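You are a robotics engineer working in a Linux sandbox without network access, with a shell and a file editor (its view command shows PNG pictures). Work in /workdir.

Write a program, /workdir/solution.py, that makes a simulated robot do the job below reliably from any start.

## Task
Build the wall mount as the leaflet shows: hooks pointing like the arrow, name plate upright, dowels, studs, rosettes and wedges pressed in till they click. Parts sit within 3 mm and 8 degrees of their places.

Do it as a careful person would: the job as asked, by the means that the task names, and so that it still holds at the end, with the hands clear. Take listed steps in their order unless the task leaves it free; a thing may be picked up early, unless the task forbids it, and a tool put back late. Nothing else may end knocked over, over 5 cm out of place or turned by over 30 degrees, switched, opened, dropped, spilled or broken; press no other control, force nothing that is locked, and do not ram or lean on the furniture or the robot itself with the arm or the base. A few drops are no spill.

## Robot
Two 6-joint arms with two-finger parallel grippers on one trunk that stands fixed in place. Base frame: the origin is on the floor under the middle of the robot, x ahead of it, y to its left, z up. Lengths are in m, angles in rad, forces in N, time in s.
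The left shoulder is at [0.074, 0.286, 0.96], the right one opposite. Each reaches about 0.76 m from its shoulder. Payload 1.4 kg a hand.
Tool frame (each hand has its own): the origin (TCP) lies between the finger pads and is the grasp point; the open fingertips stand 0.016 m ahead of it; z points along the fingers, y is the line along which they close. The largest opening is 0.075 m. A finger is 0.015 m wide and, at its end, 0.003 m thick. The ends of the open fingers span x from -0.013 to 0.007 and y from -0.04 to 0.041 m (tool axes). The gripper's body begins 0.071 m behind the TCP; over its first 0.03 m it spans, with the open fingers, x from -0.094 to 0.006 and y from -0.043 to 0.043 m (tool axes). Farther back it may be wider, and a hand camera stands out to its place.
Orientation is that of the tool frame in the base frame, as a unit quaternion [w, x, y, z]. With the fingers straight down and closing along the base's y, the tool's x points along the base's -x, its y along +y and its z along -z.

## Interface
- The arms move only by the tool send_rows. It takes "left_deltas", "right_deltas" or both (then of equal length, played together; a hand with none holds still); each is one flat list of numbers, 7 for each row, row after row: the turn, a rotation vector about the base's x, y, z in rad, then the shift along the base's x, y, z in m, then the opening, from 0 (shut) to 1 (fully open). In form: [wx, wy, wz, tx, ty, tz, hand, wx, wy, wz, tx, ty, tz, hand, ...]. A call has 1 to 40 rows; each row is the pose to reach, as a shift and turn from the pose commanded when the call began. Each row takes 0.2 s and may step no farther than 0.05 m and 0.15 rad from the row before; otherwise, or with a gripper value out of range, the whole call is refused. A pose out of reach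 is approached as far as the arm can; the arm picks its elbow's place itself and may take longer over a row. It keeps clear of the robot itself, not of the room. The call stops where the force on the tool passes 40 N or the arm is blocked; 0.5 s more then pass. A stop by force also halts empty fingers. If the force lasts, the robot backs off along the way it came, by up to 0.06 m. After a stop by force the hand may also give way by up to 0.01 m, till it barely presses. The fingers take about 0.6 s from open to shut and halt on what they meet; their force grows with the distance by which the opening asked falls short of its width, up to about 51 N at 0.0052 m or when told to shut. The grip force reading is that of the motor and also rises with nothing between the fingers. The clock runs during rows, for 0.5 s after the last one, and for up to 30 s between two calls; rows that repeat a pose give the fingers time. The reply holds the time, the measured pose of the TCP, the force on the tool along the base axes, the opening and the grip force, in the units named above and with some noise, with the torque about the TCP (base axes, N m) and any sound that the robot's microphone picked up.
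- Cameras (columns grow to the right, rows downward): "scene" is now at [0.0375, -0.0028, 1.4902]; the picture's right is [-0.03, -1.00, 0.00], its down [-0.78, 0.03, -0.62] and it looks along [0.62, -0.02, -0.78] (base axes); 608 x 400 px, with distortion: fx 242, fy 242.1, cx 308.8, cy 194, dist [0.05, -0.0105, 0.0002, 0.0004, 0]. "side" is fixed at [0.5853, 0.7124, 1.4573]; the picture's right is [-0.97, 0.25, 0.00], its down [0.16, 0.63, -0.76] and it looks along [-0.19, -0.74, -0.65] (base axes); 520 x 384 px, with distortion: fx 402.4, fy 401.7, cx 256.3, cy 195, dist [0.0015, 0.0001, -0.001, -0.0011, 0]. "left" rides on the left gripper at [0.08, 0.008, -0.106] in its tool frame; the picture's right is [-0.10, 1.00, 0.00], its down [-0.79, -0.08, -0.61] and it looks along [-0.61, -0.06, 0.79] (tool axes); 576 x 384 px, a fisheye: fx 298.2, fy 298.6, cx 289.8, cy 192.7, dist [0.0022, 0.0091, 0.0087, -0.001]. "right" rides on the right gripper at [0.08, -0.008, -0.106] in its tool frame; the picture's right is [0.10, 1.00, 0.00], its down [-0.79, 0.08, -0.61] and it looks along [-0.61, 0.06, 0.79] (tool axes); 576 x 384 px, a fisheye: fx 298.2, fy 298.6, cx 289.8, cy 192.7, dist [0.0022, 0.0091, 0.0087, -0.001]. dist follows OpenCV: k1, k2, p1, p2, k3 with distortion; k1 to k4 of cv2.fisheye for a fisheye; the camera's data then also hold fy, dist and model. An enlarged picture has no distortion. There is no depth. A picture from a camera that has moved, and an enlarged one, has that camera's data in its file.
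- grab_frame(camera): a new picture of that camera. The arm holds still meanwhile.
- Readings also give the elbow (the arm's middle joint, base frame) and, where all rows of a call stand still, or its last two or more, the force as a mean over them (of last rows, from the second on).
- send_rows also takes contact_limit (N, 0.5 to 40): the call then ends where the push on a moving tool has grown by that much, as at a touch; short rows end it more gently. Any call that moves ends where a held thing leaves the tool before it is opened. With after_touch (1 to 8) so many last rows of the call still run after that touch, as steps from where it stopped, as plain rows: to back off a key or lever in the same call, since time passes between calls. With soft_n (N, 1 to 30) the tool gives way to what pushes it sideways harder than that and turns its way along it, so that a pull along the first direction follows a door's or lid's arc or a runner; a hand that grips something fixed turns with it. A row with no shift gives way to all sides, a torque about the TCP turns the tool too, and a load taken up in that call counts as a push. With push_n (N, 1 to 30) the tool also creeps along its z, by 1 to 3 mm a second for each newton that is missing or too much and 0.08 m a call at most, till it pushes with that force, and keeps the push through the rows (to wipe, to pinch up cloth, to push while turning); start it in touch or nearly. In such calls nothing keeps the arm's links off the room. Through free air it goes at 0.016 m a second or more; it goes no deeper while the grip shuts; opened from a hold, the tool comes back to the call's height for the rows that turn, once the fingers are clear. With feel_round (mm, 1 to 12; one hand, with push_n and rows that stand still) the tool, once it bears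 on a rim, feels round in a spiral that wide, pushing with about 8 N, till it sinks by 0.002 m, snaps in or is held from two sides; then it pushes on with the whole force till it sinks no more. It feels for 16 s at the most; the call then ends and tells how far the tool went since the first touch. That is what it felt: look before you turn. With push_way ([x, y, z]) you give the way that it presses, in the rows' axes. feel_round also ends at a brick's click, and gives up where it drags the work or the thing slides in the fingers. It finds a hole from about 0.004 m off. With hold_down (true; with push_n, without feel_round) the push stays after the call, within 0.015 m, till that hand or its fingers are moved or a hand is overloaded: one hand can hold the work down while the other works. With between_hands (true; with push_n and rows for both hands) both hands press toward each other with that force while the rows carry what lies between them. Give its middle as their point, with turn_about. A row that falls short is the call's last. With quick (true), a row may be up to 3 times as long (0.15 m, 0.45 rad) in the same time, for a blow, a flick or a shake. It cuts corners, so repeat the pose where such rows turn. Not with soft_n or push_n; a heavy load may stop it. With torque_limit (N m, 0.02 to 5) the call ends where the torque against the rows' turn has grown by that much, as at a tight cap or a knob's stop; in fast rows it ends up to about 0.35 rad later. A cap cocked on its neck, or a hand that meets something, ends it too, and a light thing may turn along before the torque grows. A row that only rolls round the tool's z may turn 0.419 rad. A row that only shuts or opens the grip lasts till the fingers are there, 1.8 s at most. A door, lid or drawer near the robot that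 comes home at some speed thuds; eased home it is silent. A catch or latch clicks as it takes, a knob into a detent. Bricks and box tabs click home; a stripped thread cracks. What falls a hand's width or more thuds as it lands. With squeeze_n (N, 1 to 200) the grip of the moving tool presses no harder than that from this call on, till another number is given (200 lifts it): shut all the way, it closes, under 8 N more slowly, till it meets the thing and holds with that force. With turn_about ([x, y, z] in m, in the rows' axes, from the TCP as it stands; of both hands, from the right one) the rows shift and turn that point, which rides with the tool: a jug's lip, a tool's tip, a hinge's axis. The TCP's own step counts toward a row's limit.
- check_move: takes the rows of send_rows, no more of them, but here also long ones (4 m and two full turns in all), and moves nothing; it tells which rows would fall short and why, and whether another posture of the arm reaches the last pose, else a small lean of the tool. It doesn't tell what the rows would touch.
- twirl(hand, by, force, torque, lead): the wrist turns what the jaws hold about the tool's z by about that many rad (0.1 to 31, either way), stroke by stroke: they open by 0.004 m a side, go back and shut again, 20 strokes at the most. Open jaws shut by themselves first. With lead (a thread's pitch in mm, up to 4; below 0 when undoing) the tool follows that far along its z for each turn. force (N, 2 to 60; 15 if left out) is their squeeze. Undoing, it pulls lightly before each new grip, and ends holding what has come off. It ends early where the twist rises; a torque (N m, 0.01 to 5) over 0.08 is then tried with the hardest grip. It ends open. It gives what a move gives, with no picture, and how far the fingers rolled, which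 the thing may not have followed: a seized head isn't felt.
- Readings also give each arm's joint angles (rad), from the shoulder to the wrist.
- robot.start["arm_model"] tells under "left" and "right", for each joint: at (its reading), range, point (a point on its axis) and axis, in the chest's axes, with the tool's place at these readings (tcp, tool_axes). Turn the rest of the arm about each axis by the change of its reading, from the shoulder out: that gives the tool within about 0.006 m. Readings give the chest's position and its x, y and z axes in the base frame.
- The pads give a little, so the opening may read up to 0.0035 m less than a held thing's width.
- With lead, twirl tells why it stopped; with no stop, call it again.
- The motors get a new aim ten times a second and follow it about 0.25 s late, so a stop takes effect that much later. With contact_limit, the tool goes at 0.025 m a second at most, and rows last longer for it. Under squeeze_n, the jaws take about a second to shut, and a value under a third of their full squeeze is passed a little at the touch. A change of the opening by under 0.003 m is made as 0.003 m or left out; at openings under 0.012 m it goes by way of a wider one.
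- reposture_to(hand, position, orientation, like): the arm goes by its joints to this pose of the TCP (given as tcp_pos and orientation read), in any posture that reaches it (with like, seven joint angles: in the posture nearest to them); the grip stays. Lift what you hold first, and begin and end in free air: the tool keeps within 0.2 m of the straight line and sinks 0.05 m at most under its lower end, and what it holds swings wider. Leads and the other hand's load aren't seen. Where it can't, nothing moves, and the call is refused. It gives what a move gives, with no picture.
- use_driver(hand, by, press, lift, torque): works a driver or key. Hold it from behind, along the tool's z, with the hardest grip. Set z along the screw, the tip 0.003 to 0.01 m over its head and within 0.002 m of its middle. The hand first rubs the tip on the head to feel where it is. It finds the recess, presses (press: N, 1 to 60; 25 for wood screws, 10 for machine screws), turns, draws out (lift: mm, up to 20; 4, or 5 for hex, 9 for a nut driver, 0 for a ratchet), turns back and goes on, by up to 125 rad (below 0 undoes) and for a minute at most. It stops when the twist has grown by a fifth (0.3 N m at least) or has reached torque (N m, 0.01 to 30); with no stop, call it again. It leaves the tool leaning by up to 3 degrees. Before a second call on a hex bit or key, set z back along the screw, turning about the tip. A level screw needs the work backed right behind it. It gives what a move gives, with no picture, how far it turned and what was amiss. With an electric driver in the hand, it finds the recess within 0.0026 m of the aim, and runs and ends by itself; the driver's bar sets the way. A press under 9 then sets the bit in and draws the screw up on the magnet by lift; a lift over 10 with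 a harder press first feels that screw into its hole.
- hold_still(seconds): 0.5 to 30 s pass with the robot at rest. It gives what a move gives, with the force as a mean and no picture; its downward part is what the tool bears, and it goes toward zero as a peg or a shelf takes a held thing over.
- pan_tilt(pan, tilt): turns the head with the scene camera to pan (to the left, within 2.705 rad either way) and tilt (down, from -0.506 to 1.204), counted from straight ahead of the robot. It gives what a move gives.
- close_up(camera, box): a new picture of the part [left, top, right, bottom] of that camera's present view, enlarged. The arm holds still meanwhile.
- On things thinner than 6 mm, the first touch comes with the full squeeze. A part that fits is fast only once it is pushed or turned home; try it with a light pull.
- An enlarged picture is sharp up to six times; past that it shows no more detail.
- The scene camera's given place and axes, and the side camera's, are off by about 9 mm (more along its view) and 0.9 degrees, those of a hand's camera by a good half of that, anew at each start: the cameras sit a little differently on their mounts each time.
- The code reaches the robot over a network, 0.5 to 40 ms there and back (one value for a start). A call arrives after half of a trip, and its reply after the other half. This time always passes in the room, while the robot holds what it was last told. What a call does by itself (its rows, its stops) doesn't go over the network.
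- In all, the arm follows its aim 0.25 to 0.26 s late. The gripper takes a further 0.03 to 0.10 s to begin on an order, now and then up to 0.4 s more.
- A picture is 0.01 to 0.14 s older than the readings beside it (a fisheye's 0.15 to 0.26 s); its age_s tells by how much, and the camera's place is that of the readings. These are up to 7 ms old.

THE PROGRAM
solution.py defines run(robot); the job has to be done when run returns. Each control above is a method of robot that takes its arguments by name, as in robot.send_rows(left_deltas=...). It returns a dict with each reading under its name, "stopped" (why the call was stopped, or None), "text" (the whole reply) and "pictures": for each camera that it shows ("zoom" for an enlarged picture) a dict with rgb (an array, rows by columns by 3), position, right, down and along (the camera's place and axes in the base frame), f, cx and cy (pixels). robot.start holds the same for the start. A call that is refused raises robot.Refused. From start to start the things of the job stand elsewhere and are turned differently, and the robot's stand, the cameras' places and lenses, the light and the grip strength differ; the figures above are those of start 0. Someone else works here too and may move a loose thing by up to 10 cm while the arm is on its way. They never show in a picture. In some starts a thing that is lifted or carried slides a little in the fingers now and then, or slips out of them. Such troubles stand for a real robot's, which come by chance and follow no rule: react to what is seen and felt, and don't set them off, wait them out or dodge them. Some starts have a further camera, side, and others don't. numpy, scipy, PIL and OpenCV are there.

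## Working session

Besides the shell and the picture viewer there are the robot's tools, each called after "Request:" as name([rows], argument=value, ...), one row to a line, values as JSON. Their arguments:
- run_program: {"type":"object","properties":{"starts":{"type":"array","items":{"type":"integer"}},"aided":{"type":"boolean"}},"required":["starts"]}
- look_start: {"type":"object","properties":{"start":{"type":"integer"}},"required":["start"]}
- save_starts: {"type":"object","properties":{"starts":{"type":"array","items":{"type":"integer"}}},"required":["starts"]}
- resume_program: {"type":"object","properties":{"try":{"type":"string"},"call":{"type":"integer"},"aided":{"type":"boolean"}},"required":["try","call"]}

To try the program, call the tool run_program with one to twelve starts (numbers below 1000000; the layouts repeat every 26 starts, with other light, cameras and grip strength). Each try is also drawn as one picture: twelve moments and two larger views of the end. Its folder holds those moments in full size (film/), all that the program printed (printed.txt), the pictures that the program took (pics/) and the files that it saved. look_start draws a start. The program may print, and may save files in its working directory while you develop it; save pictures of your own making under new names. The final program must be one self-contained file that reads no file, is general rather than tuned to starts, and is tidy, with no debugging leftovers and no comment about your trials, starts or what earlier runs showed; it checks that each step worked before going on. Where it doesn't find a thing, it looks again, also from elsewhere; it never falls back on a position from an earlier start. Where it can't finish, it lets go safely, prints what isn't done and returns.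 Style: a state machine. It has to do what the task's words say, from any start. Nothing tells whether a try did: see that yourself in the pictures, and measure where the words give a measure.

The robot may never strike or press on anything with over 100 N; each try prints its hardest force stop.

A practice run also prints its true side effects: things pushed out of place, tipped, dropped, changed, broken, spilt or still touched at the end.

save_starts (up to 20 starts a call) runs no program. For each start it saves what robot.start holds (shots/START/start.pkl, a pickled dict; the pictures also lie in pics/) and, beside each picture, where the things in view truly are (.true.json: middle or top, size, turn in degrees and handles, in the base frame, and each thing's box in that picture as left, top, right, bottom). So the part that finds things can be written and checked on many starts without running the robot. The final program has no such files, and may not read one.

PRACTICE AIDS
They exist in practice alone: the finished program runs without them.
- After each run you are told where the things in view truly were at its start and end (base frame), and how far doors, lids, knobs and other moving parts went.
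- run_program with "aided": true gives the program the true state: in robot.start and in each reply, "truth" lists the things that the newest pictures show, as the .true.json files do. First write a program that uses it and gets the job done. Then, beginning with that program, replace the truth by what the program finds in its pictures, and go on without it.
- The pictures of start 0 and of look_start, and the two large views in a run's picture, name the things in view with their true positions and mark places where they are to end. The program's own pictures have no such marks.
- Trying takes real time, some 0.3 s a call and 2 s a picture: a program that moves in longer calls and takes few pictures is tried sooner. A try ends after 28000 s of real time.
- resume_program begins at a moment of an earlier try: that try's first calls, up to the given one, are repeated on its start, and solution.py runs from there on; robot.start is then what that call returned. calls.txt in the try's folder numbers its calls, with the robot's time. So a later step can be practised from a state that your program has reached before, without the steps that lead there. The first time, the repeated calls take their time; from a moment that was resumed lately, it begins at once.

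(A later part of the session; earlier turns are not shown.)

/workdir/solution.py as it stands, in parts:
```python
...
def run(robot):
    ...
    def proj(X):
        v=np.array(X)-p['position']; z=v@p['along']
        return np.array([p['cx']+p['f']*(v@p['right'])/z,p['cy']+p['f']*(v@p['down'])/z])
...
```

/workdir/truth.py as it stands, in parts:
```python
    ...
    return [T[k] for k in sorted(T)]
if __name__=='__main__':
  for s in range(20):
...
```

Request:
run_program(starts=[1,2,3,4,5,6,7,8,9,10])

```text
start 1: the program ran to its end; ended at 4 s after 5 calls; force stops 0; side effects: none; picture: runs/003_start1/film.png
truly, at the start (base frame, m): walnut batten middle [0.468, 0.243, 0.758], turned -90.0 degrees; pine hook middle [0.356, 0.462, 0.749], turned -156.0 degrees; pine hook middle [0.605, 0.39, 0.786], turned -104.0 degrees; walnut batten middle [0.588, -0.431, 0.755], turned -90.0 degrees; pine hook middle [0.499, 0.464, 0.749], turned -119.0 degrees; pine hook middle [0.447, 0.307, 0.786], turned 127.0 degrees; name plate middle [0.318, 0.015, 0.755], turned 178.0 degrees; maple dowel middle [0.296, -0.398, 0.768], turned -154.0 degrees; maple dowel middle [0.353, -0.194, 0.768], turned -41.0 degrees; maple dowel middle [0.458, -0.287, 0.768], turned 77.0 degrees; maple dowel middle [0.54, -0.22, 0.768], turned 66.0 degrees; red wedge middle [0.343, -0.38, 0.769], turned -90.0 degrees; red wedge middle [0.413, -0.38, 0.769], turned -90.0 degrees; red wedge middle [0.483, -0.38, 0.769], turned -90.0 degrees; red wedge middle [0.553, -0.38, 0.769], turned -90.0 degrees; brass stud middle [0.354, -0.114, 0.766], turned 135.0 degrees
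truly, at the end (base frame, m): walnut batten middle [0.468, 0.243, 0.758], turned -90.0 degrees; pine hook middle [0.356, 0.462, 0.749], turned -156.0 degrees; pine hook middle [0.605, 0.39, 0.786], turned -104.0 degrees; walnut batten middle [0.588, -0.431, 0.755], turned -90.0 degrees; pine hook middle [0.499, 0.464, 0.749], turned -119.0 degrees; pine hook middle [0.447, 0.307, 0.786], turned 127.0 degrees; name plate middle [0.318, 0.015, 0.755], turned 178.0 degrees; maple dowel middle [0.296, -0.398, 0.768], turned -154.0 degrees; maple dowel middle [0.353, -0.194, 0.768], turned -41.0 degrees; maple dowel middle [0.458, -0.287, 0.768], turned 77.0 degrees; maple dowel middle [0.54, -0.22, 0.768], turned 66.0 degrees; red wedge middle [0.343, -0.38, 0.769], turned -90.0 degrees; red wedge middle [0.413, -0.38, 0.769], turned -90.0 degrees; red wedge middle [0.483, -0.38, 0.769], turned -90.0 degrees; red wedge middle [0.553, -0.38, 0.769], turned -90.0 degrees; brass stud middle [0.354, -0.114, 0.766], turned 135.0 degrees

start 2: the program ran to its end; ended at 4 s after 5 calls; force stops 0; side effects: none; picture: runs/003_start2/film.png
truly, at the start (base frame, m): walnut batten middle [0.518, 0.293, 0.758], turned -90.0 degrees; pine hook middle [0.347, 0.14, 0.786], turned -9.0 degrees; pine hook middle [0.346, 0.398, 0.786], turned 159.0 degrees; walnut batten middle [0.518, -0.197, 0.758], turned -90.0 degrees; pine hook middle [0.533, 0.512, 0.749], turned 164.0 degrees; pine hook middle [0.622, 0.449, 0.786], turned 107.0 degrees; name plate middle [0.34, 0.307, 0.755], turned -76.0 degrees; maple dowel middle [0.367, -0.312, 0.768], turned 35.0 degrees; maple dowel middle [0.536, -0.241, 0.768], turned -66.0 degrees; maple dowel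 middle [0.319, -0.365, 0.746], turned 91.0 degrees; maple dowel middle [0.679, -0.205, 0.757], turned -10.0 degrees; red wedge middle [0.393, -0.33, 0.769], turned -90.0 degrees; red wedge middle [0.463, -0.33, 0.769], turned -90.0 degrees; red wedge middle [0.533, -0.33, 0.769], turned -90.0 degrees; red wedge middle [0.603, -0.33, 0.769], turned -90.0 degrees; brass stud middle [0.475, 0.374, 0.766], turned 107.0 degrees
truly, at the end (base frame, m): walnut batten middle [0.518, 0.293, 0.758], turned -90.0 degrees; pine hook middle [0.347, 0.14, 0.786], turned -9.0 degrees; pine hook middle [0.346, 0.398, 0.786], turned 159.0 degrees; walnut batten middle [0.518, -0.197, 0.758], turned -90.0 degrees; pine hook middle [0.533, 0.512, 0.749], turned 164.0 degrees; pine hook middle [0.622, 0.449, 0.786], turned 107.0 degrees; name plate middle [0.34, 0.307, 0.755], turned -76.0 degrees; maple dowel middle [0.367, -0.312, 0.768], turned 35.0 degrees; maple dowel middle [0.536, -0.241, 0.768], turned -66.0 degrees; maple dowel middle [0.319, -0.365, 0.746], turned 91.0 degrees; maple dowel middle [0.679, -0.205, 0.757], turned -10.0 degrees; red wedge middle [0.393, -0.33, 0.769], turned -90.0 degrees; red wedge middle [0.463, -0.33, 0.769], turned -90.0 degrees; red wedge middle [0.533, -0.33, 0.769], turned -90.0 degrees; red wedge middle [0.603, -0.33, 0.769], turned -90.0 degrees; brass stud middle [0.475, 0.374, 0.766], turned 107.0 degrees

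start 3: the program ran to its end; ended at 4 s after 5 calls; force stops 0; side effects: none; picture: runs/003_start3/film.png
truly, at the start (base frame, m): walnut batten middle [0.468, 0.143, 0.758], turned -90.0 degrees; pine hook middle [0.407, 0.31, 0.786], turned 78.0 degrees; pine hook middle [0.299, 0.278, 0.786], turned 125.0 degrees; walnut batten middle [0.468, -0.347, 0.758], turned -90.0 degrees; pine hook middle [0.537, 0.364, 0.76], turned 167.0 degrees; pine hook middle [0.482, 0.37, 0.749], turned -162.0 degrees; name plate middle [0.293, -0.333, 0.755], turned -103.0 degrees; maple dowel middle [0.304, -0.483, 0.768], turned -60.0 degrees; maple dowel middle [0.282, -0.162, 0.757], turned 88.0 degrees; maple dowel middle [0.365, -0.254, 0.768], turned -166.0 degrees; maple dowel middle [0.592, -0.353, 0.768], turned -173.0 degrees; red wedge middle [0.343, -0.48, 0.769], turned -90.0 degrees; red wedge middle [0.413, -0.48, 0.769], turned -90.0 degrees; red wedge middle [0.483, -0.48, 0.769], turned -90.0 degrees; red wedge middle [0.553, -0.48, 0.769], turned -90.0 degrees; brass stud middle [0.514, 0.19, 0.766], turned 28.0 degrees
truly, at the end (base frame, m): walnut batten middle [0.468, 0.143, 0.758], turned -90.0 degrees; pine hook middle [0.407, 0.31, 0.786], turned 78.0 degrees; pine hook middle [0.299, 0.278, 0.786], turned 125.0 degrees; walnut batten middle [0.468, -0.347, 0.758], turned -90.0 degrees; pine hook middle [0.537, 0.364, 0.76], turned 167.0 degrees; pine hook middle [0.482, 0.37, 0.749], turned -162.0 degrees; name plate middle [0.293, -0.333, 0.755], turned -103.0 degrees; maple dowel middle [0.304, -0.483, 0.768], turned -60.0 degrees; maple dowel middle [0.282, -0.162, 0.757], turned 88.0 degrees; maple dowel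 middle [0.365, -0.254, 0.768], turned -166.0 degrees; maple dowel middle [0.592, -0.353, 0.768], turned -173.0 degrees; red wedge middle [0.343, -0.48, 0.769], turned -90.0 degrees; red wedge middle [0.413, -0.48, 0.769], turned -90.0 degrees; red wedge middle [0.483, -0.48, 0.769], turned -90.0 degrees; red wedge middle [0.553, -0.48, 0.769], turned -90.0 degrees; brass stud middle [0.514, 0.19, 0.766], turned 28.0 degrees

start 4: the program ran to its end; ended at 4 s after 5 calls; force stops 0; side effects: none; picture: runs/003_start4/film.png
truly, at the start (base frame, m): walnut batten middle [0.649, 0.432, 0.758], turned -177.0 degrees; pine hook middle [0.44, 0.319, 0.786], turned 76.0 degrees; pine hook middle [0.56, 0.287, 0.786], turned 10.0 degrees; walnut batten middle [0.518, -0.197, 0.758], turned -90.0 degrees; pine hook middle [0.385, 0.469, 0.786], turned 2.0 degrees; pine hook middle [0.364, 0.277, 0.786], turned -99.0 degrees; name plate middle [0.353, 0.057, 0.755], turned 147.0 degrees; maple dowel middle [0.343, -0.363, 0.768], turned -149.0 degrees; maple dowel middle [0.357, -0.223, 0.768], turned 137.0 degrees; maple dowel middle [0.649, -0.379, 0.757], turned 54.0 degrees; maple dowel middle [0.625, -0.294, 0.768], turned -59.0 degrees; red wedge middle [0.393, -0.33, 0.769], turned -90.0 degrees; red wedge middle [0.463, -0.33, 0.769], turned -90.0 degrees; red wedge middle [0.533, -0.33, 0.769], turned -90.0 degrees; red wedge middle [0.603, -0.33, 0.769], turned -90.0 degrees; brass stud middle [0.362, 0.339, 0.766], turned -176.0 degrees
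truly, at the end (base frame, m): walnut batten middle [0.649, 0.432, 0.758], turned -177.0 degrees; pine hook middle [0.44, 0.319, 0.786], turned 76.0 degrees; pine hook middle [0.56, 0.287, 0.786], turned 10.0 degrees; walnut batten middle [0.518, -0.197, 0.758], turned -90.0 degrees; pine hook middle [0.385, 0.469, 0.786], turned 2.0 degrees; pine hook middle [0.364, 0.277, 0.786], turned -99.0 degrees; name plate middle [0.353, 0.057, 0.755], turned 147.0 degrees; maple dowel middle [0.343, -0.363, 0.768], turned -149.0 degrees; maple dowel middle [0.357, -0.223, 0.768], turned 137.0 degrees; maple dowel middle [0.649, -0.379, 0.757], turned 54.0 degrees; maple dowel middle [0.625, -0.294, 0.768], turned -59.0 degrees; red wedge middle [0.393, -0.33, 0.769], turned -90.0 degrees; red wedge middle [0.463, -0.33, 0.769], turned -90.0 degrees; red wedge middle [0.533, -0.33, 0.769], turned -90.0 degrees; red wedge middle [0.603, -0.33, 0.769], turned -90.0 degrees; brass stud middle [0.362, 0.339, 0.766], turned -176.0 degrees

start 5: the program ran to its end; ended at 3 s after 5 calls; force stops 0; side effects: none; picture: runs/003_start5/film.png
truly, at the start (base frame, m): walnut batten middle [0.568, 0.343, 0.758], turned -90.0 degrees; pine hook middle [0.405, 0.427, 0.786], turned 159.0 degrees; pine hook middle [0.546, 0.432, 0.786], turned 50.0 degrees; walnut batten middle [0.517, -0.145, 0.758], turned 84.0 degrees; pine hook middle [0.41, 0.152, 0.786], turned -83.0 degrees; pine hook middle [0.672, 0.513, 0.786], turned 104.0 degrees; name plate middle [0.423, 0.343, 0.755], turned -67.0 degrees; maple dowel middle [0.39, -0.28, 0.768], turned 132.0 degrees; maple dowel middle [0.537, -0.304, 0.768], turned -96.0 degrees; maple dowel middle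 [0.589, -0.33, 0.757], turned -33.0 degrees; maple dowel middle [0.688, -0.185, 0.768], turned 57.0 degrees; red wedge middle [0.443, -0.28, 0.769], turned -90.0 degrees; red wedge middle [0.513, -0.28, 0.769], turned -90.0 degrees; red wedge middle [0.583, -0.28, 0.769], turned -90.0 degrees; red wedge middle [0.653, -0.28, 0.769], turned -90.0 degrees; brass stud middle [0.406, 0.485, 0.766], turned 58.0 degrees
truly, at the end (base frame, m): walnut batten middle [0.568, 0.343, 0.758], turned -90.0 degrees; pine hook middle [0.405, 0.427, 0.786], turned 159.0 degrees; pine hook middle [0.546, 0.432, 0.786], turned 50.0 degrees; walnut batten middle [0.517, -0.145, 0.758], turned 84.0 degrees; pine hook middle [0.41, 0.152, 0.786], turned -83.0 degrees; pine hook middle [0.672, 0.513, 0.786], turned 104.0 degrees; name plate middle [0.423, 0.343, 0.755], turned -67.0 degrees; maple dowel middle [0.39, -0.28, 0.768], turned 132.0 degrees; maple dowel middle [0.537, -0.304, 0.768], turned -96.0 degrees; maple dowel middle [0.589, -0.33, 0.757], turned -33.0 degrees; maple dowel middle [0.688, -0.185, 0.768], turned 57.0 degrees; red wedge middle [0.443, -0.28, 0.769], turned -90.0 degrees; red wedge middle [0.513, -0.28, 0.769], turned -90.0 degrees; red wedge middle [0.583, -0.28, 0.769], turned -90.0 degrees; red wedge middle [0.653, -0.28, 0.769], turned -90.0 degrees; brass stud middle [0.406, 0.485, 0.766], turned 58.0 degrees

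start 6: the program ran to its end; ended at 4 s after 5 calls; force stops 0; side effects: none; picture: runs/003_start6/film.png
truly, at the start (base frame, m): walnut batten middle [0.418, 0.293, 0.758], turned -90.0 degrees; pine hook middle [0.49, 0.46, 0.786], turned 84.0 degrees; pine hook middle [0.517, 0.414, 0.786], turned -48.0 degrees; walnut batten middle [0.418, -0.197, 0.758], turned -90.0 degrees; pine hook middle [0.363, 0.436, 0.786], turned -145.0 degrees; pine hook middle [0.397, 0.357, 0.786], turned 152.0 degrees; name plate middle [0.261, 0.082, 0.755], turned -2.0 degrees; maple dowel middle [0.323, -0.382, 0.757], turned -29.0 degrees; maple dowel middle [0.568, -0.325, 0.757], turned -156.0 degrees; maple dowel middle [0.378, -0.291, 0.768], turned 22.0 degrees; maple dowel middle [0.588, -0.134, 0.746], turned 95.0 degrees; red wedge middle [0.293, -0.33, 0.769], turned -90.0 degrees; red wedge middle [0.363, -0.33, 0.769], turned -90.0 degrees; red wedge middle [0.433, -0.33, 0.769], turned -90.0 degrees; red wedge middle [0.503, -0.33, 0.769], turned -90.0 degrees; brass stud middle [0.231, -0.049, 0.755], turned 66.0 degrees
truly, at the end (base frame, m): walnut batten middle [0.418, 0.293, 0.758], turned -90.0 degrees; pine hook middle [0.49, 0.46, 0.786], turned 84.0 degrees; pine hook middle [0.517, 0.414, 0.786], turned -48.0 degrees; walnut batten middle [0.418, -0.197, 0.758], turned -90.0 degrees; pine hook middle [0.363, 0.436, 0.786], turned -145.0 degrees; pine hook middle [0.397, 0.357, 0.786], turned 152.0 degrees; name plate middle [0.261, 0.082, 0.755], turned -2.0 degrees; maple dowel middle [0.323, -0.382, 0.757], turned -29.0 degrees; maple dowel middle [0.568, -0.325, 0.757], turned -156.0 degrees; maple dowel middle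 [0.378, -0.291, 0.768], turned 22.0 degrees; maple dowel middle [0.588, -0.134, 0.746], turned 95.0 degrees; red wedge middle [0.293, -0.33, 0.769], turned -90.0 degrees; red wedge middle [0.363, -0.33, 0.769], turned -90.0 degrees; red wedge middle [0.433, -0.33, 0.769], turned -90.0 degrees; red wedge middle [0.503, -0.33, 0.769], turned -90.0 degrees; brass stud middle [0.231, -0.049, 0.755], turned 66.0 degrees

start 7: the program ran to its end; ended at 4 s after 5 calls; force stops 0; side effects: none; picture: runs/003_start7/film.png
truly, at the start (base frame, m): walnut batten middle [0.518, 0.193, 0.758], turned -90.0 degrees; pine hook middle [0.36, 0.366, 0.786], turned 106.0 degrees; pine hook middle [0.645, 0.323, 0.786], turned -14.0 degrees; walnut batten middle [0.518, -0.297, 0.758], turned -90.0 degrees; pine hook middle [0.476, 0.282, 0.786], turned 155.0 degrees; pine hook middle [0.591, 0.311, 0.786], turned -31.0 degrees; name plate middle [0.38, -0.08, 0.755], turned 127.0 degrees; maple dowel middle [0.352, -0.26, 0.768], turned -99.0 degrees; maple dowel middle [0.352, -0.307, 0.768], turned 8.0 degrees; maple dowel middle [0.414, -0.49, 0.746], turned -5.0 degrees; maple dowel middle [0.63, -0.276, 0.768], turned 0.0 degrees; red wedge middle [0.393, -0.43, 0.769], turned -90.0 degrees; red wedge middle [0.463, -0.43, 0.769], turned -90.0 degrees; red wedge middle [0.533, -0.43, 0.769], turned -90.0 degrees; red wedge middle [0.603, -0.43, 0.769], turned -90.0 degrees; brass stud middle [0.395, 0.182, 0.766], turned -126.0 degrees
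truly, at the end (base frame, m): walnut batten middle [0.518, 0.193, 0.758], turned -90.0 degrees; pine hook middle [0.36, 0.366, 0.786], turned 106.0 degrees; pine hook middle [0.645, 0.323, 0.786], turned -14.0 degrees; walnut batten middle [0.518, -0.297, 0.758], turned -90.0 degrees; pine hook middle [0.476, 0.282, 0.786], turned 155.0 degrees; pine hook middle [0.591, 0.311, 0.786], turned -31.0 degrees; name plate middle [0.38, -0.08, 0.755], turned 127.0 degrees; maple dowel middle [0.352, -0.26, 0.768], turned -99.0 degrees; maple dowel middle [0.352, -0.307, 0.768], turned 8.0 degrees; maple dowel middle [0.414, -0.49, 0.746], turned -5.0 degrees; maple dowel middle [0.63, -0.276, 0.768], turned 0.0 degrees; red wedge middle [0.393, -0.43, 0.769], turned -90.0 degrees; red wedge middle [0.463, -0.43, 0.769], turned -90.0 degrees; red wedge middle [0.533, -0.43, 0.769], turned -90.0 degrees; red wedge middle [0.603, -0.43, 0.769], turned -90.0 degrees; brass stud middle [0.395, 0.182, 0.766], turned -126.0 degrees

start 8: the program ran to its end; ended at 4 s after 5 calls; force stops 0; side effects: none; picture: runs/003_start8/film.png
truly, at the start (base frame, m): walnut batten middle [0.568, 0.343, 0.758], turned -90.0 degrees; pine hook middle [0.66, 0.486, 0.786], turned 25.0 degrees; pine hook middle [0.443, 0.311, 0.786], turned 3.0 degrees; walnut batten middle [0.568, -0.147, 0.758], turned -90.0 degrees; pine hook middle [0.547, 0.457, 0.786], turned 1.0 degrees; pine hook middle [0.399, 0.479, 0.786], turned -94.0 degrees; name plate middle [0.421, 0.13, 0.755], turned -176.0 degrees; maple dowel middle [0.457, -0.239, 0.768], turned 160.0 degrees; maple dowel middle [0.434, -0.315, 0.768], turned -129.0 degrees; maple dowel middle [0.683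, -0.301, 0.768], turned 71.0 degrees; maple dowel middle [0.692, -0.147, 0.768], turned 174.0 degrees; red wedge middle [0.443, -0.28, 0.769], turned -90.0 degrees; red wedge middle [0.513, -0.28, 0.769], turned -90.0 degrees; red wedge middle [0.583, -0.28, 0.769], turned -90.0 degrees; red wedge middle [0.653, -0.28, 0.769], turned -90.0 degrees; brass stud middle [0.402, -0.012, 0.766], turned -6.0 degrees
truly, at the end (base frame, m): walnut batten middle [0.568, 0.343, 0.758], turned -90.0 degrees; pine hook middle [0.66, 0.486, 0.786], turned 25.0 degrees; pine hook middle [0.443, 0.311, 0.786], turned 3.0 degrees; walnut batten middle [0.568, -0.147, 0.758], turned -90.0 degrees; pine hook middle [0.547, 0.457, 0.786], turned 1.0 degrees; pine hook middle [0.399, 0.479, 0.786], turned -94.0 degrees; name plate middle [0.421, 0.13, 0.755], turned -176.0 degrees; maple dowel middle [0.457, -0.239, 0.768], turned 160.0 degrees; maple dowel middle [0.434, -0.315, 0.768], turned -129.0 degrees; maple dowel middle [0.683, -0.301, 0.768], turned 71.0 degrees; maple dowel middle [0.692, -0.147, 0.768], turned 174.0 degrees; red wedge middle [0.443, -0.28, 0.769], turned -90.0 degrees; red wedge middle [0.513, -0.28, 0.769], turned -90.0 degrees; red wedge middle [0.583, -0.28, 0.769], turned -90.0 degrees; red wedge middle [0.653, -0.28, 0.769], turned -90.0 degrees; brass stud middle [0.402, -0.012, 0.766], turned -6.0 degrees

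start 9: the program ran to its end; ended at 4 s after 5 calls; force stops 0; side effects: none; picture: runs/003_start9/film.png
truly, at the start (base frame, m): walnut batten middle [0.568, 0.293, 0.758], turned -90.0 degrees; pine hook middle [0.553, 0.396, 0.786], turned 64.0 degrees; pine hook middle [0.611, 0.363, 0.786], turned -90.0 degrees; walnut batten middle [0.568, -0.197, 0.758], turned -90.0 degrees; pine hook middle [0.525, 0.517, 0.749], turned -126.0 degrees; pine hook middle [0.637, 0.468, 0.786], turned -14.0 degrees; name plate middle [0.4, 0.046, 0.755], turned -29.0 degrees; maple dowel middle [0.379, -0.248, 0.757], turned 108.0 degrees; maple dowel middle [0.411, -0.336, 0.768], turned 122.0 degrees; maple dowel middle [0.617, -0.298, 0.768], turned 53.0 degrees; maple dowel middle [0.719, -0.184, 0.757], turned -162.0 degrees; red wedge middle [0.443, -0.33, 0.769], turned -90.0 degrees; red wedge middle [0.513, -0.33, 0.769], turned -90.0 degrees; red wedge middle [0.583, -0.33, 0.769], turned -90.0 degrees; red wedge middle [0.653, -0.33, 0.769], turned -90.0 degrees; brass stud middle [0.449, 0.325, 0.766], turned 53.0 degrees
truly, at the end (base frame, m): walnut batten middle [0.568, 0.293, 0.758], turned -90.0 degrees; pine hook middle [0.553, 0.396, 0.786], turned 64.0 degrees; pine hook middle [0.611, 0.363, 0.786], turned -90.0 degrees; walnut batten middle [0.568, -0.197, 0.758], turned -90.0 degrees; pine hook middle [0.525, 0.517, 0.749], turned -126.0 degrees; pine hook middle [0.637, 0.468, 0.786], turned -14.0 degrees; name plate middle [0.4, 0.046, 0.755], turned -29.0 degrees; maple dowel middle [0.379, -0.248, 0.757], turned 108.0 degrees; maple dowel middle [0.411, -0.336, 0.768], turned 122.0 degrees; maple dowel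 middle [0.617, -0.298, 0.768], turned 53.0 degrees; maple dowel middle [0.719, -0.184, 0.757], turned -162.0 degrees; red wedge middle [0.443, -0.33, 0.769], turned -90.0 degrees; red wedge middle [0.513, -0.33, 0.769], turned -90.0 degrees; red wedge middle [0.583, -0.33, 0.769], turned -90.0 degrees; red wedge middle [0.653, -0.33, 0.769], turned -90.0 degrees; brass stud middle [0.449, 0.325, 0.766], turned 53.0 degrees

start 10: the program ran to its end; ended at 4 s after 5 calls; force stops 0; side effects: none; picture: runs/003_start10/film.png
truly, at the start (base frame, m): walnut batten middle [0.628, 0.461, 0.758], turned 175.0 degrees; pine hook middle [0.563, 0.286, 0.786], turned -123.0 degrees; pine hook middle [0.513, 0.401, 0.786], turned 121.0 degrees; walnut batten middle [0.518, -0.197, 0.758], turned -90.0 degrees; pine hook middle [0.418, 0.525, 0.749], turned 170.0 degrees; pine hook middle [0.358, 0.257, 0.786], turned -108.0 degrees; name plate middle [0.362, 0.057, 0.755], turned -78.0 degrees; maple dowel middle [0.628, -0.381, 0.757], turned -76.0 degrees; maple dowel middle [0.369, -0.317, 0.768], turned 104.0 degrees; maple dowel middle [0.436, -0.298, 0.768], turned -152.0 degrees; maple dowel middle [0.603, -0.295, 0.768], turned 107.0 degrees; red wedge middle [0.393, -0.33, 0.769], turned -90.0 degrees; red wedge middle [0.463, -0.33, 0.769], turned -90.0 degrees; red wedge middle [0.533, -0.33, 0.769], turned -90.0 degrees; red wedge middle [0.603, -0.33, 0.769], turned -90.0 degrees; brass stud middle [0.481, 0.28, 0.766], turned 142.0 degrees
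truly, at the end (base frame, m): walnut batten middle [0.628, 0.461, 0.758], turned 175.0 degrees; pine hook middle [0.563, 0.286, 0.786], turned -123.0 degrees; pine hook middle [0.513, 0.401, 0.786], turned 121.0 degrees; walnut batten middle [0.518, -0.197, 0.758], turned -90.0 degrees; pine hook middle [0.418, 0.525, 0.749], turned 170.0 degrees; pine hook middle [0.358, 0.257, 0.786], turned -108.0 degrees; name plate middle [0.362, 0.057, 0.755], turned -78.0 degrees; maple dowel middle [0.628, -0.381, 0.757], turned -76.0 degrees; maple dowel middle [0.369, -0.317, 0.768], turned 104.0 degrees; maple dowel middle [0.436, -0.298, 0.768], turned -152.0 degrees; maple dowel middle [0.603, -0.295, 0.768], turned 107.0 degrees; red wedge middle [0.393, -0.33, 0.769], turned -90.0 degrees; red wedge middle [0.463, -0.33, 0.769], turned -90.0 degrees; red wedge middle [0.533, -0.33, 0.769], turned -90.0 degrees; red wedge middle [0.603, -0.33, 0.769], turned -90.0 degrees; brass stud middle [0.481, 0.28, 0.766], turned 142.0 degrees
```

Request:
run_program(starts=[11,12,13,14,15,16,17,18,19,0])

```text
start 11: the program ran to its end; ended at 4 s after 5 calls; force stops 0; side effects: none; picture: runs/004_start11/film.png
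truly, at the start (base frame, m): walnut batten middle [0.518, 0.193, 0.758], turned -90.0 degrees; pine hook middle [0.415, 0.14, 0.786], turned -178.0 degrees; pine hook middle [0.509, 0.286, 0.786], turned 5.0 degrees; walnut batten middle [0.518, -0.297, 0.758], turned -90.0 degrees; pine hook middle [0.603, 0.328, 0.786], turned -70.0 degrees; pine hook middle [0.377, 0.243, 0.786], turned -22.0 degrees; name plate middle [0.36, -0.104, 0.755], turned -154.0 degrees; maple dowel middle [0.34, -0.387, 0.768], turned -166.0 degrees; maple dowel middle [0.378, -0.283, 0.768], turned -44.0 degrees; maple dowel middle [0.634, -0.413, 0.768], turned -27.0 degrees; maple dowel middle [0.642, -0.329, 0.768], turned 5.0 degrees; red wedge middle [0.393, -0.43, 0.769], turned -90.0 degrees; red wedge middle [0.463, -0.43, 0.769], turned -90.0 degrees; red wedge middle [0.533, -0.43, 0.769], turned -90.0 degrees; red wedge middle [0.603, -0.43, 0.769], turned -90.0 degrees; brass stud middle [0.388, 0.183, 0.766], turned 153.0 degrees
truly, at the end (base frame, m): walnut batten middle [0.518, 0.193, 0.758], turned -90.0 degrees; pine hook middle [0.415, 0.14, 0.786], turned -178.0 degrees; pine hook middle [0.509, 0.286, 0.786], turned 5.0 degrees; walnut batten middle [0.518, -0.297, 0.758], turned -90.0 degrees; pine hook middle [0.603, 0.328, 0.786], turned -70.0 degrees; pine hook middle [0.377, 0.243, 0.786], turned -22.0 degrees; name plate middle [0.36, -0.104, 0.755], turned -154.0 degrees; maple dowel middle [0.34, -0.387, 0.768], turned -166.0 degrees; maple dowel middle [0.378, -0.283, 0.768], turned -44.0 degrees; maple dowel middle [0.634, -0.413, 0.768], turned -27.0 degrees; maple dowel middle [0.642, -0.329, 0.768], turned 5.0 degrees; red wedge middle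 [0.393, -0.43, 0.769], turned -90.0 degrees; red wedge middle [0.463, -0.43, 0.769], turned -90.0 degrees; red wedge middle [0.533, -0.43, 0.769], turned -90.0 degrees; red wedge middle [0.603, -0.43, 0.769], turned -90.0 degrees; brass stud middle [0.388, 0.183, 0.766], turned 153.0 degrees

start 12: the program ran to its end; ended at 4 s after 5 calls; force stops 0; side effects: none; picture: runs/004_start12/film.png
truly, at the start (base frame, m): walnut batten middle [0.515, 0.152, 0.758], turned -82.0 degrees; pine hook middle [0.431, 0.278, 0.786], turned 5.0 degrees; pine hook middle [0.547, 0.281, 0.786], turned 126.0 degrees; walnut batten middle [0.568, -0.347, 0.758], turned -90.0 degrees; pine hook middle [0.663, 0.26, 0.786], turned 15.0 degrees; pine hook middle [0.688, 0.314, 0.786], turned -122.0 degrees; name plate middle [0.4, -0.123, 0.755], turned -98.0 degrees; maple dowel middle [0.649, -0.532, 0.757], turned -37.0 degrees; maple dowel middle [0.472, -0.193, 0.768], turned 129.0 degrees; maple dowel middle [0.392, -0.424, 0.768], turned -141.0 degrees; maple dowel middle [0.697, -0.33, 0.768], turned 179.0 degrees; red wedge middle [0.443, -0.48, 0.769], turned -90.0 degrees; red wedge middle [0.513, -0.48, 0.769], turned -90.0 degrees; red wedge middle [0.583, -0.48, 0.769], turned -90.0 degrees; red wedge middle [0.653, -0.48, 0.769], turned -90.0 degrees; brass stud middle [0.418, 0.011, 0.766], turned 132.0 degrees
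truly, at the end (base frame, m): walnut batten middle [0.515, 0.152, 0.758], turned -82.0 degrees; pine hook middle [0.431, 0.278, 0.786], turned 5.0 degrees; pine hook middle [0.547, 0.281, 0.786], turned 126.0 degrees; walnut batten middle [0.568, -0.347, 0.758], turned -90.0 degrees; pine hook middle [0.663, 0.26, 0.786], turned 15.0 degrees; pine hook middle [0.688, 0.314, 0.786], turned -122.0 degrees; name plate middle [0.4, -0.123, 0.755], turned -98.0 degrees; maple dowel middle [0.649, -0.532, 0.757], turned -37.0 degrees; maple dowel middle [0.472, -0.193, 0.768], turned 129.0 degrees; maple dowel middle [0.392, -0.424, 0.768], turned -141.0 degrees; maple dowel middle [0.697, -0.33, 0.768], turned 179.0 degrees; red wedge middle [0.443, -0.48, 0.769], turned -90.0 degrees; red wedge middle [0.513, -0.48, 0.769], turned -90.0 degrees; red wedge middle [0.583, -0.48, 0.769], turned -90.0 degrees; red wedge middle [0.653, -0.48, 0.769], turned -90.0 degrees; brass stud middle [0.418, 0.011, 0.766], turned 132.0 degrees

start 13: the program ran to its end; ended at 4 s after 5 calls; force stops 0; side effects: none; picture: runs/004_start13/film.png
truly, at the start (base frame, m): walnut batten middle [0.518, 0.243, 0.758], turned -90.0 degrees; pine hook middle [0.473, 0.454, 0.76], turned 179.0 degrees; pine hook middle [0.354, 0.4, 0.786], turned 148.0 degrees; walnut batten middle [0.518, -0.247, 0.758], turned -90.0 degrees; pine hook middle [0.571, 0.466, 0.749], turned -165.0 degrees; pine hook middle [0.383, 0.292, 0.786], turned -166.0 degrees; name plate middle [0.38, -0.002, 0.755], turned -90.0 degrees; maple dowel middle [0.411, -0.09, 0.768], turned 98.0 degrees; maple dowel middle [0.377, -0.199, 0.768], turned 109.0 degrees; maple dowel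 middle [0.468, -0.432, 0.757], turned 128.0 degrees; maple dowel middle [0.679, -0.233, 0.757], turned -50.0 degrees; red wedge middle [0.393, -0.38, 0.769], turned -90.0 degrees; red wedge middle [0.463, -0.38, 0.769], turned -90.0 degrees; red wedge middle [0.533, -0.38, 0.769], turned -90.0 degrees; red wedge middle [0.603, -0.38, 0.769], turned -90.0 degrees; brass stud middle [0.35, 0.247, 0.766], turned -61.0 degrees
truly, at the end (base frame, m): walnut batten middle [0.518, 0.243, 0.758], turned -90.0 degrees; pine hook middle [0.473, 0.454, 0.76], turned 179.0 degrees; pine hook middle [0.354, 0.4, 0.786], turned 148.0 degrees; walnut batten middle [0.518, -0.247, 0.758], turned -90.0 degrees; pine hook middle [0.571, 0.466, 0.749], turned -165.0 degrees; pine hook middle [0.383, 0.292, 0.786], turned -166.0 degrees; name plate middle [0.38, -0.002, 0.755], turned -90.0 degrees; maple dowel middle [0.411, -0.09, 0.768], turned 98.0 degrees; maple dowel middle [0.377, -0.199, 0.768], turned 109.0 degrees; maple dowel middle [0.468, -0.432, 0.757], turned 128.0 degrees; maple dowel middle [0.679, -0.233, 0.757], turned -50.0 degrees; red wedge middle [0.393, -0.38, 0.769], turned -90.0 degrees; red wedge middle [0.463, -0.38, 0.769], turned -90.0 degrees; red wedge middle [0.533, -0.38, 0.769], turned -90.0 degrees; red wedge middle [0.603, -0.38, 0.769], turned -90.0 degrees; brass stud middle [0.35, 0.247, 0.766], turned -61.0 degrees

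start 14: the program ran to its end; ended at 4 s after 5 calls; force stops 0; side effects: none; picture: runs/004_start14/film.png
truly, at the start (base frame, m): walnut batten middle [0.468, 0.293, 0.758], turned -90.0 degrees; pine hook middle [0.457, 0.4, 0.786], turned 138.0 degrees; pine hook middle [0.402, 0.401, 0.786], turned -25.0 degrees; walnut batten middle [0.468, -0.197, 0.758], turned -90.0 degrees; pine hook middle [0.316, 0.342, 0.786], turned -14.0 degrees; pine hook middle [0.332, 0.247, 0.786], turned 76.0 degrees; name plate middle [0.279, -0.033, 0.751], turned 90.0 degrees; maple dowel middle [0.451, -0.243, 0.768], turned -154.0 degrees; maple dowel middle [0.39, -0.243, 0.768], turned -105.0 degrees; maple dowel middle [0.314, -0.337, 0.768], turned -31.0 degrees; maple dowel middle [0.636, -0.225, 0.757], turned -172.0 degrees; red wedge middle [0.343, -0.33, 0.769], turned -90.0 degrees; red wedge middle [0.413, -0.33, 0.769], turned -90.0 degrees; red wedge middle [0.483, -0.33, 0.769], turned -90.0 degrees; red wedge middle [0.553, -0.33, 0.769], turned -90.0 degrees; brass stud middle [0.369, 0.057, 0.766], turned -156.0 degrees
truly, at the end (base frame, m): walnut batten middle [0.468, 0.293, 0.758], turned -90.0 degrees; pine hook middle [0.457, 0.4, 0.786], turned 138.0 degrees; pine hook middle [0.402, 0.401, 0.786], turned -25.0 degrees; walnut batten middle [0.468, -0.197, 0.758], turned -90.0 degrees; pine hook middle [0.316, 0.342, 0.786], turned -14.0 degrees; pine hook middle [0.332, 0.247, 0.786], turned 76.0 degrees; name plate middle [0.279, -0.033, 0.751], turned 90.0 degrees; maple dowel middle [0.451, -0.243, 0.768], turned -154.0 degrees; maple dowel middle [0.39, -0.243, 0.768], turned -105.0 degrees; maple dowel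 middle [0.314, -0.337, 0.768], turned -31.0 degrees; maple dowel middle [0.636, -0.225, 0.757], turned -172.0 degrees; red wedge middle [0.343, -0.33, 0.769], turned -90.0 degrees; red wedge middle [0.413, -0.33, 0.769], turned -90.0 degrees; red wedge middle [0.483, -0.33, 0.769], turned -90.0 degrees; red wedge middle [0.553, -0.33, 0.769], turned -90.0 degrees; brass stud middle [0.369, 0.057, 0.766], turned -156.0 degrees

start 15: the program ran to its end; ended at 4 s after 5 calls; force stops 0; side effects: none; picture: runs/004_start15/film.png
truly, at the start (base frame, m): walnut batten middle [0.468, 0.243, 0.758], turned -90.0 degrees; pine hook middle [0.606, 0.344, 0.786], turned -162.0 degrees; pine hook middle [0.394, 0.409, 0.786], turned 92.0 degrees; walnut batten middle [0.468, -0.247, 0.758], turned -90.0 degrees; pine hook middle [0.336, 0.213, 0.786], turned -118.0 degrees; pine hook middle [0.438, 0.339, 0.786], turned 16.0 degrees; name plate middle [0.332, 0.045, 0.755], turned -174.0 degrees; maple dowel middle [0.279, -0.233, 0.757], turned -40.0 degrees; maple dowel middle [0.337, -0.123, 0.768], turned 108.0 degrees; maple dowel middle [0.301, -0.408, 0.768], turned 38.0 degrees; maple dowel middle [0.595, -0.258, 0.768], turned 132.0 degrees; red wedge middle [0.343, -0.38, 0.769], turned -90.0 degrees; red wedge middle [0.413, -0.38, 0.769], turned -90.0 degrees; red wedge middle [0.483, -0.38, 0.769], turned -90.0 degrees; red wedge middle [0.553, -0.38, 0.769], turned -90.0 degrees; brass stud middle [0.299, 0.167, 0.766], turned -133.0 degrees
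truly, at the end (base frame, m): walnut batten middle [0.468, 0.243, 0.758], turned -90.0 degrees; pine hook middle [0.606, 0.344, 0.786], turned -162.0 degrees; pine hook middle [0.394, 0.409, 0.786], turned 92.0 degrees; walnut batten middle [0.468, -0.247, 0.758], turned -90.0 degrees; pine hook middle [0.336, 0.213, 0.786], turned -118.0 degrees; pine hook middle [0.438, 0.339, 0.786], turned 16.0 degrees; name plate middle [0.332, 0.045, 0.755], turned -174.0 degrees; maple dowel middle [0.279, -0.233, 0.757], turned -40.0 degrees; maple dowel middle [0.337, -0.123, 0.768], turned 108.0 degrees; maple dowel middle [0.301, -0.408, 0.768], turned 38.0 degrees; maple dowel middle [0.595, -0.258, 0.768], turned 132.0 degrees; red wedge middle [0.343, -0.38, 0.769], turned -90.0 degrees; red wedge middle [0.413, -0.38, 0.769], turned -90.0 degrees; red wedge middle [0.483, -0.38, 0.769], turned -90.0 degrees; red wedge middle [0.553, -0.38, 0.769], turned -90.0 degrees; brass stud middle [0.299, 0.167, 0.766], turned -133.0 degrees

start 16: the program ran to its end; ended at 4 s after 5 calls; force stops 0; side effects: none; picture: runs/004_start16/film.png
truly, at the start (base frame, m): walnut batten middle [0.418, 0.343, 0.758], turned -90.0 degrees; pine hook middle [0.412, 0.465, 0.786], turned -98.0 degrees; pine hook middle [0.295, 0.439, 0.786], turned -79.0 degrees; walnut batten middle [0.418, -0.147, 0.758], turned -90.0 degrees; pine hook middle [0.273, 0.515, 0.786], turned -54.0 degrees; pine hook middle [0.541, 0.449, 0.786], turned -106.0 degrees; name plate middle [0.268, 0.142, 0.755], turned 133.0 degrees; maple dowel middle [0.275, -0.158, 0.768], turned -178.0 degrees; maple dowel middle [0.367, -0.235, 0.768], turned -61.0 degrees; maple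 dowel middle [0.239, -0.206, 0.768], turned 130.0 degrees; maple dowel middle [0.571, 0.008, 0.757], turned 170.0 degrees; red wedge middle [0.293, -0.28, 0.769], turned -90.0 degrees; red wedge middle [0.363, -0.28, 0.769], turned -90.0 degrees; red wedge middle [0.433, -0.28, 0.769], turned -90.0 degrees; red wedge middle [0.503, -0.28, 0.769], turned -90.0 degrees; brass stud middle [0.256, 0.373, 0.766], turned 69.0 degrees
truly, at the end (base frame, m): walnut batten middle [0.418, 0.343, 0.758], turned -90.0 degrees; pine hook middle [0.412, 0.465, 0.786], turned -98.0 degrees; pine hook middle [0.295, 0.439, 0.786], turned -79.0 degrees; walnut batten middle [0.418, -0.147, 0.758], turned -90.0 degrees; pine hook middle [0.273, 0.515, 0.786], turned -54.0 degrees; pine hook middle [0.541, 0.449, 0.786], turned -106.0 degrees; name plate middle [0.268, 0.142, 0.755], turned 133.0 degrees; maple dowel middle [0.275, -0.158, 0.768], turned -178.0 degrees; maple dowel middle [0.367, -0.235, 0.768], turned -61.0 degrees; maple dowel middle [0.239, -0.206, 0.768], turned 130.0 degrees; maple dowel middle [0.571, 0.008, 0.757], turned 170.0 degrees; red wedge middle [0.293, -0.28, 0.769], turned -90.0 degrees; red wedge middle [0.363, -0.28, 0.769], turned -90.0 degrees; red wedge middle [0.433, -0.28, 0.769], turned -90.0 degrees; red wedge middle [0.503, -0.28, 0.769], turned -90.0 degrees; brass stud middle [0.256, 0.373, 0.766], turned 69.0 degrees

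start 17: the program ran to its end; ended at 4 s after 5 calls; force stops 0; side effects: none; picture: runs/004_start17/film.png
truly, at the start (base frame, m): walnut batten middle [0.468, 0.293, 0.758], turned -90.0 degrees; pine hook middle [0.321, 0.266, 0.786], turned 0.0 degrees; pine hook middle [0.459, 0.352, 0.786], turned -86.0 degrees; walnut batten middle [0.468, -0.197, 0.758], turned -90.0 degrees; pine hook middle [0.296, 0.172, 0.786], turned 180.0 degrees; pine hook middle [0.381, 0.518, 0.749], turned -177.0 degrees; name plate middle [0.33, 0.048, 0.755], turned -90.0 degrees; maple dowel middle [0.317, -0.146, 0.768], turned 133.0 degrees; maple dowel middle [0.329, -0.367, 0.768], turned 116.0 degrees; maple dowel middle [0.469, -0.37, 0.768], turned 35.0 degrees; maple dowel middle [0.606, -0.243, 0.768], turned -10.0 degrees; red wedge middle [0.343, -0.33, 0.769], turned -90.0 degrees; red wedge middle [0.413, -0.33, 0.769], turned -90.0 degrees; red wedge middle [0.483, -0.33, 0.769], turned -90.0 degrees; red wedge middle [0.553, -0.33, 0.769], turned -90.0 degrees; brass stud middle [0.28, 0.257, 0.755], turned 88.0 degrees
truly, at the end (base frame, m): walnut batten middle [0.468, 0.293, 0.758], turned -90.0 degrees; pine hook middle [0.321, 0.266, 0.786], turned 0.0 degrees; pine hook middle [0.459, 0.352, 0.786], turned -86.0 degrees; walnut batten middle [0.468, -0.197, 0.758], turned -90.0 degrees; pine hook middle [0.296, 0.172, 0.786], turned 180.0 degrees; pine hook middle [0.381, 0.518, 0.749], turned -177.0 degrees; name plate middle [0.33, 0.048, 0.755], turned -90.0 degrees; maple dowel middle [0.317, -0.146, 0.768], turned 133.0 degrees; maple dowel middle [0.329, -0.367, 0.768], turned 116.0 degrees; maple dowel middle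 [0.469, -0.37, 0.768], turned 35.0 degrees; maple dowel middle [0.606, -0.243, 0.768], turned -10.0 degrees; red wedge middle [0.343, -0.33, 0.769], turned -90.0 degrees; red wedge middle [0.413, -0.33, 0.769], turned -90.0 degrees; red wedge middle [0.483, -0.33, 0.769], turned -90.0 degrees; red wedge middle [0.553, -0.33, 0.769], turned -90.0 degrees; brass stud middle [0.28, 0.257, 0.755], turned 88.0 degrees

start 18: the program ran to its end; ended at 4 s after 5 calls; force stops 0; side effects: none; picture: runs/004_start18/film.png
truly, at the start (base frame, m): walnut batten middle [0.418, 0.293, 0.758], turned -90.0 degrees; pine hook middle [0.275, 0.403, 0.786], turned -17.0 degrees; pine hook middle [0.409, 0.524, 0.749], turned 142.0 degrees; walnut batten middle [0.418, -0.197, 0.758], turned -90.0 degrees; pine hook middle [0.284, 0.344, 0.786], turned -163.0 degrees; pine hook middle [0.509, 0.466, 0.786], turned -105.0 degrees; name plate middle [0.272, 0.008, 0.755], turned -163.0 degrees; maple dowel middle [0.29, -0.218, 0.768], turned -145.0 degrees; maple dowel middle [0.395, -0.3, 0.768], turned -57.0 degrees; maple dowel middle [0.263, -0.261, 0.768], turned -14.0 degrees; maple dowel middle [0.576, -0.196, 0.757], turned 63.0 degrees; red wedge middle [0.293, -0.33, 0.769], turned -90.0 degrees; red wedge middle [0.363, -0.33, 0.769], turned -90.0 degrees; red wedge middle [0.433, -0.33, 0.769], turned -90.0 degrees; red wedge middle [0.503, -0.33, 0.769], turned -90.0 degrees; brass stud middle [0.316, 0.204, 0.766], turned -54.0 degrees
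truly, at the end (base frame, m): walnut batten middle [0.418, 0.293, 0.758], turned -90.0 degrees; pine hook middle [0.275, 0.403, 0.786], turned -17.0 degrees; pine hook middle [0.409, 0.524, 0.749], turned 142.0 degrees; walnut batten middle [0.418, -0.197, 0.758], turned -90.0 degrees; pine hook middle [0.284, 0.344, 0.786], turned -163.0 degrees; pine hook middle [0.509, 0.466, 0.786], turned -105.0 degrees; name plate middle [0.272, 0.008, 0.755], turned -163.0 degrees; maple dowel middle [0.29, -0.218, 0.768], turned -145.0 degrees; maple dowel middle [0.395, -0.3, 0.768], turned -57.0 degrees; maple dowel middle [0.263, -0.261, 0.768], turned -14.0 degrees; maple dowel middle [0.576, -0.196, 0.757], turned 63.0 degrees; red wedge middle [0.293, -0.33, 0.769], turned -90.0 degrees; red wedge middle [0.363, -0.33, 0.769], turned -90.0 degrees; red wedge middle [0.433, -0.33, 0.769], turned -90.0 degrees; red wedge middle [0.503, -0.33, 0.769], turned -90.0 degrees; brass stud middle [0.316, 0.204, 0.766], turned -54.0 degrees

start 19: the program ran to its end; ended at 4 s after 5 calls; force stops 0; side effects: none; picture: runs/004_start19/film.png
truly, at the start (base frame, m): walnut batten middle [0.518, 0.243, 0.758], turned -90.0 degrees; pine hook middle [0.417, 0.416, 0.786], turned -94.0 degrees; pine hook middle [0.383, 0.204, 0.786], turned 19.0 degrees; walnut batten middle [0.518, -0.247, 0.758], turned -90.0 degrees; pine hook middle [0.606, 0.382, 0.786], turned -145.0 degrees; pine hook middle [0.39, 0.263, 0.786], turned 69.0 degrees; name plate middle [0.342, -0.014, 0.755], turned -96.0 degrees; maple dowel middle [0.402, -0.105, 0.768], turned 152.0 degrees; maple dowel middle [0.483, -0.344, 0.768], turned 104.0 degrees; maple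 dowel middle [0.385, -0.21, 0.768], turned 70.0 degrees; maple dowel middle [0.68, -0.302, 0.757], turned 133.0 degrees; red wedge middle [0.393, -0.38, 0.769], turned -90.0 degrees; red wedge middle [0.463, -0.38, 0.769], turned -90.0 degrees; red wedge middle [0.533, -0.38, 0.769], turned -90.0 degrees; red wedge middle [0.603, -0.38, 0.769], turned -90.0 degrees; brass stud middle [0.42, 0.129, 0.766], turned -100.0 degrees
truly, at the end (base frame, m): walnut batten middle [0.518, 0.243, 0.758], turned -90.0 degrees; pine hook middle [0.417, 0.416, 0.786], turned -94.0 degrees; pine hook middle [0.383, 0.204, 0.786], turned 19.0 degrees; walnut batten middle [0.518, -0.247, 0.758], turned -90.0 degrees; pine hook middle [0.606, 0.382, 0.786], turned -145.0 degrees; pine hook middle [0.39, 0.263, 0.786], turned 69.0 degrees; name plate middle [0.342, -0.014, 0.755], turned -96.0 degrees; maple dowel middle [0.402, -0.105, 0.768], turned 152.0 degrees; maple dowel middle [0.483, -0.344, 0.768], turned 104.0 degrees; maple dowel middle [0.385, -0.21, 0.768], turned 70.0 degrees; maple dowel middle [0.68, -0.302, 0.757], turned 133.0 degrees; red wedge middle [0.393, -0.38, 0.769], turned -90.0 degrees; red wedge middle [0.463, -0.38, 0.769], turned -90.0 degrees; red wedge middle [0.533, -0.38, 0.769], turned -90.0 degrees; red wedge middle [0.603, -0.38, 0.769], turned -90.0 degrees; brass stud middle [0.42, 0.129, 0.766], turned -100.0 degrees

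start 0: the program ran to its end; ended at 4 s after 5 calls; force stops 0; side effects: none; picture: runs/004_start0/film.png
truly, at the start (base frame, m): walnut batten middle [0.518, 0.193, 0.758], turned -90.0 degrees; pine hook middle [0.358, 0.364, 0.786], turned -55.0 degrees; pine hook middle [0.497, 0.325, 0.786], turned -58.0 degrees; walnut batten middle [0.518, -0.297, 0.758], turned -90.0 degrees; pine hook middle [0.364, 0.168, 0.786], turned -72.0 degrees; pine hook middle [0.59, 0.335, 0.786], turned 18.0 degrees; name plate middle [0.374, -0.039, 0.755], turned 25.0 degrees; maple dowel middle [0.45, -0.339, 0.768], turned -96.0 degrees; maple dowel middle [0.344, -0.1, 0.768], turned -69.0 degrees; maple dowel middle [0.666, -0.447, 0.757], turned -142.0 degrees; maple dowel middle [0.592, -0.398, 0.768], turned -117.0 degrees; red wedge middle [0.393, -0.43, 0.769], turned -90.0 degrees; red wedge middle [0.463, -0.43, 0.769], turned -90.0 degrees; red wedge middle [0.533, -0.43, 0.769], turned -90.0 degrees; red wedge middle [0.603, -0.43, 0.769], turned -90.0 degrees; brass stud middle [0.552, 0.329, 0.766], turned -36.0 degrees
truly, at the end (base frame, m): walnut batten middle [0.518, 0.193, 0.758], turned -90.0 degrees; pine hook middle [0.358, 0.364, 0.786], turned -55.0 degrees; pine hook middle [0.497, 0.325, 0.786], turned -58.0 degrees; walnut batten middle [0.518, -0.297, 0.758], turned -90.0 degrees; pine hook middle [0.364, 0.168, 0.786], turned -72.0 degrees; pine hook middle [0.59, 0.335, 0.786], turned 18.0 degrees; name plate middle [0.374, -0.039, 0.755], turned 25.0 degrees; maple dowel middle [0.45, -0.339, 0.768], turned -96.0 degrees; maple dowel middle [0.344, -0.1, 0.768], turned -69.0 degrees; maple dowel middle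 [0.666, -0.447, 0.757], turned -142.0 degrees; maple dowel middle [0.592, -0.398, 0.768], turned -117.0 degrees; red wedge middle [0.393, -0.43, 0.769], turned -90.0 degrees; red wedge middle [0.463, -0.43, 0.769], turned -90.0 degrees; red wedge middle [0.533, -0.43, 0.769], turned -90.0 degrees; red wedge middle [0.603, -0.43, 0.769], turned -90.0 degrees; brass stud middle [0.552, 0.329, 0.766], turned -36.0 degrees
```

```bash
cd /workdir; cat > ortho.py <<'E'
import json,glob,cv2,numpy as np
def load(f):
    p=json.load(open(f[:-4]+'.json')); p={k:(np.array(v) if isinstance(v,list) else v) for k,v in p.items()}
    p['rgb']=cv2.imread(f)[:,:,::-1].copy(); return p
def ortho(ps,res=0.0008,x=(0.2,0.76),y=(-0.58,0.6),z=0.755):
    X,Y=np.meshgrid(np.arange(x[1],x[0],-res),np.arange(y[1],y[0],-res),indexing='ij')
    P=np.stack([X,Y,np.full_like(X,z)],-1); out=np.zeros(X.shape+(3,),np.uint8)
    for p in ps:
        v=P-p['position']; d=v@p['along']
        u=(p['cx']+p['f']*(v@p['right'])/d).astype('f4'); w=(p['cy']+p['f']*(v@p['down'])/d).astype('f4')
        im=cv2.remap(p['rgb'],u,w,cv2.INTER_CUBIC); m=(u>0)&(w>0)&(u<p['rgb'].shape[1]-1)&(w<p['rgb'].shape[0]-1)
        out[m]=im[m]
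    return out
if __name__=='__main__':
    ims=[]
    for s in range(20):
        d=sorted(glob.glob(f'runs/00[34]_start{s}'))[-1]
        ps=[load(f) for f in sorted(glob.glob(d+'/pics/*zoom.png'))]
        o=ortho([ps[0],ps[2],ps[1]],res=0.0012); cv2.putText(o,str(s),(10,30),0,1,(255,255,0),2); ims.append(o)
    for k in range(0,20,6):
        g=ims[k:k+6]
        while len(g)<6 and len(g)%2: g.append(g[0]*0)
        cv2.imwrite(f'v/o{k}.png',np.vstack([np.hstack(g[i:i+2]) for i in range(0,len(g),2)])[:,:,::-1])
E
python3 ortho.py
```

```text
(no output)
```

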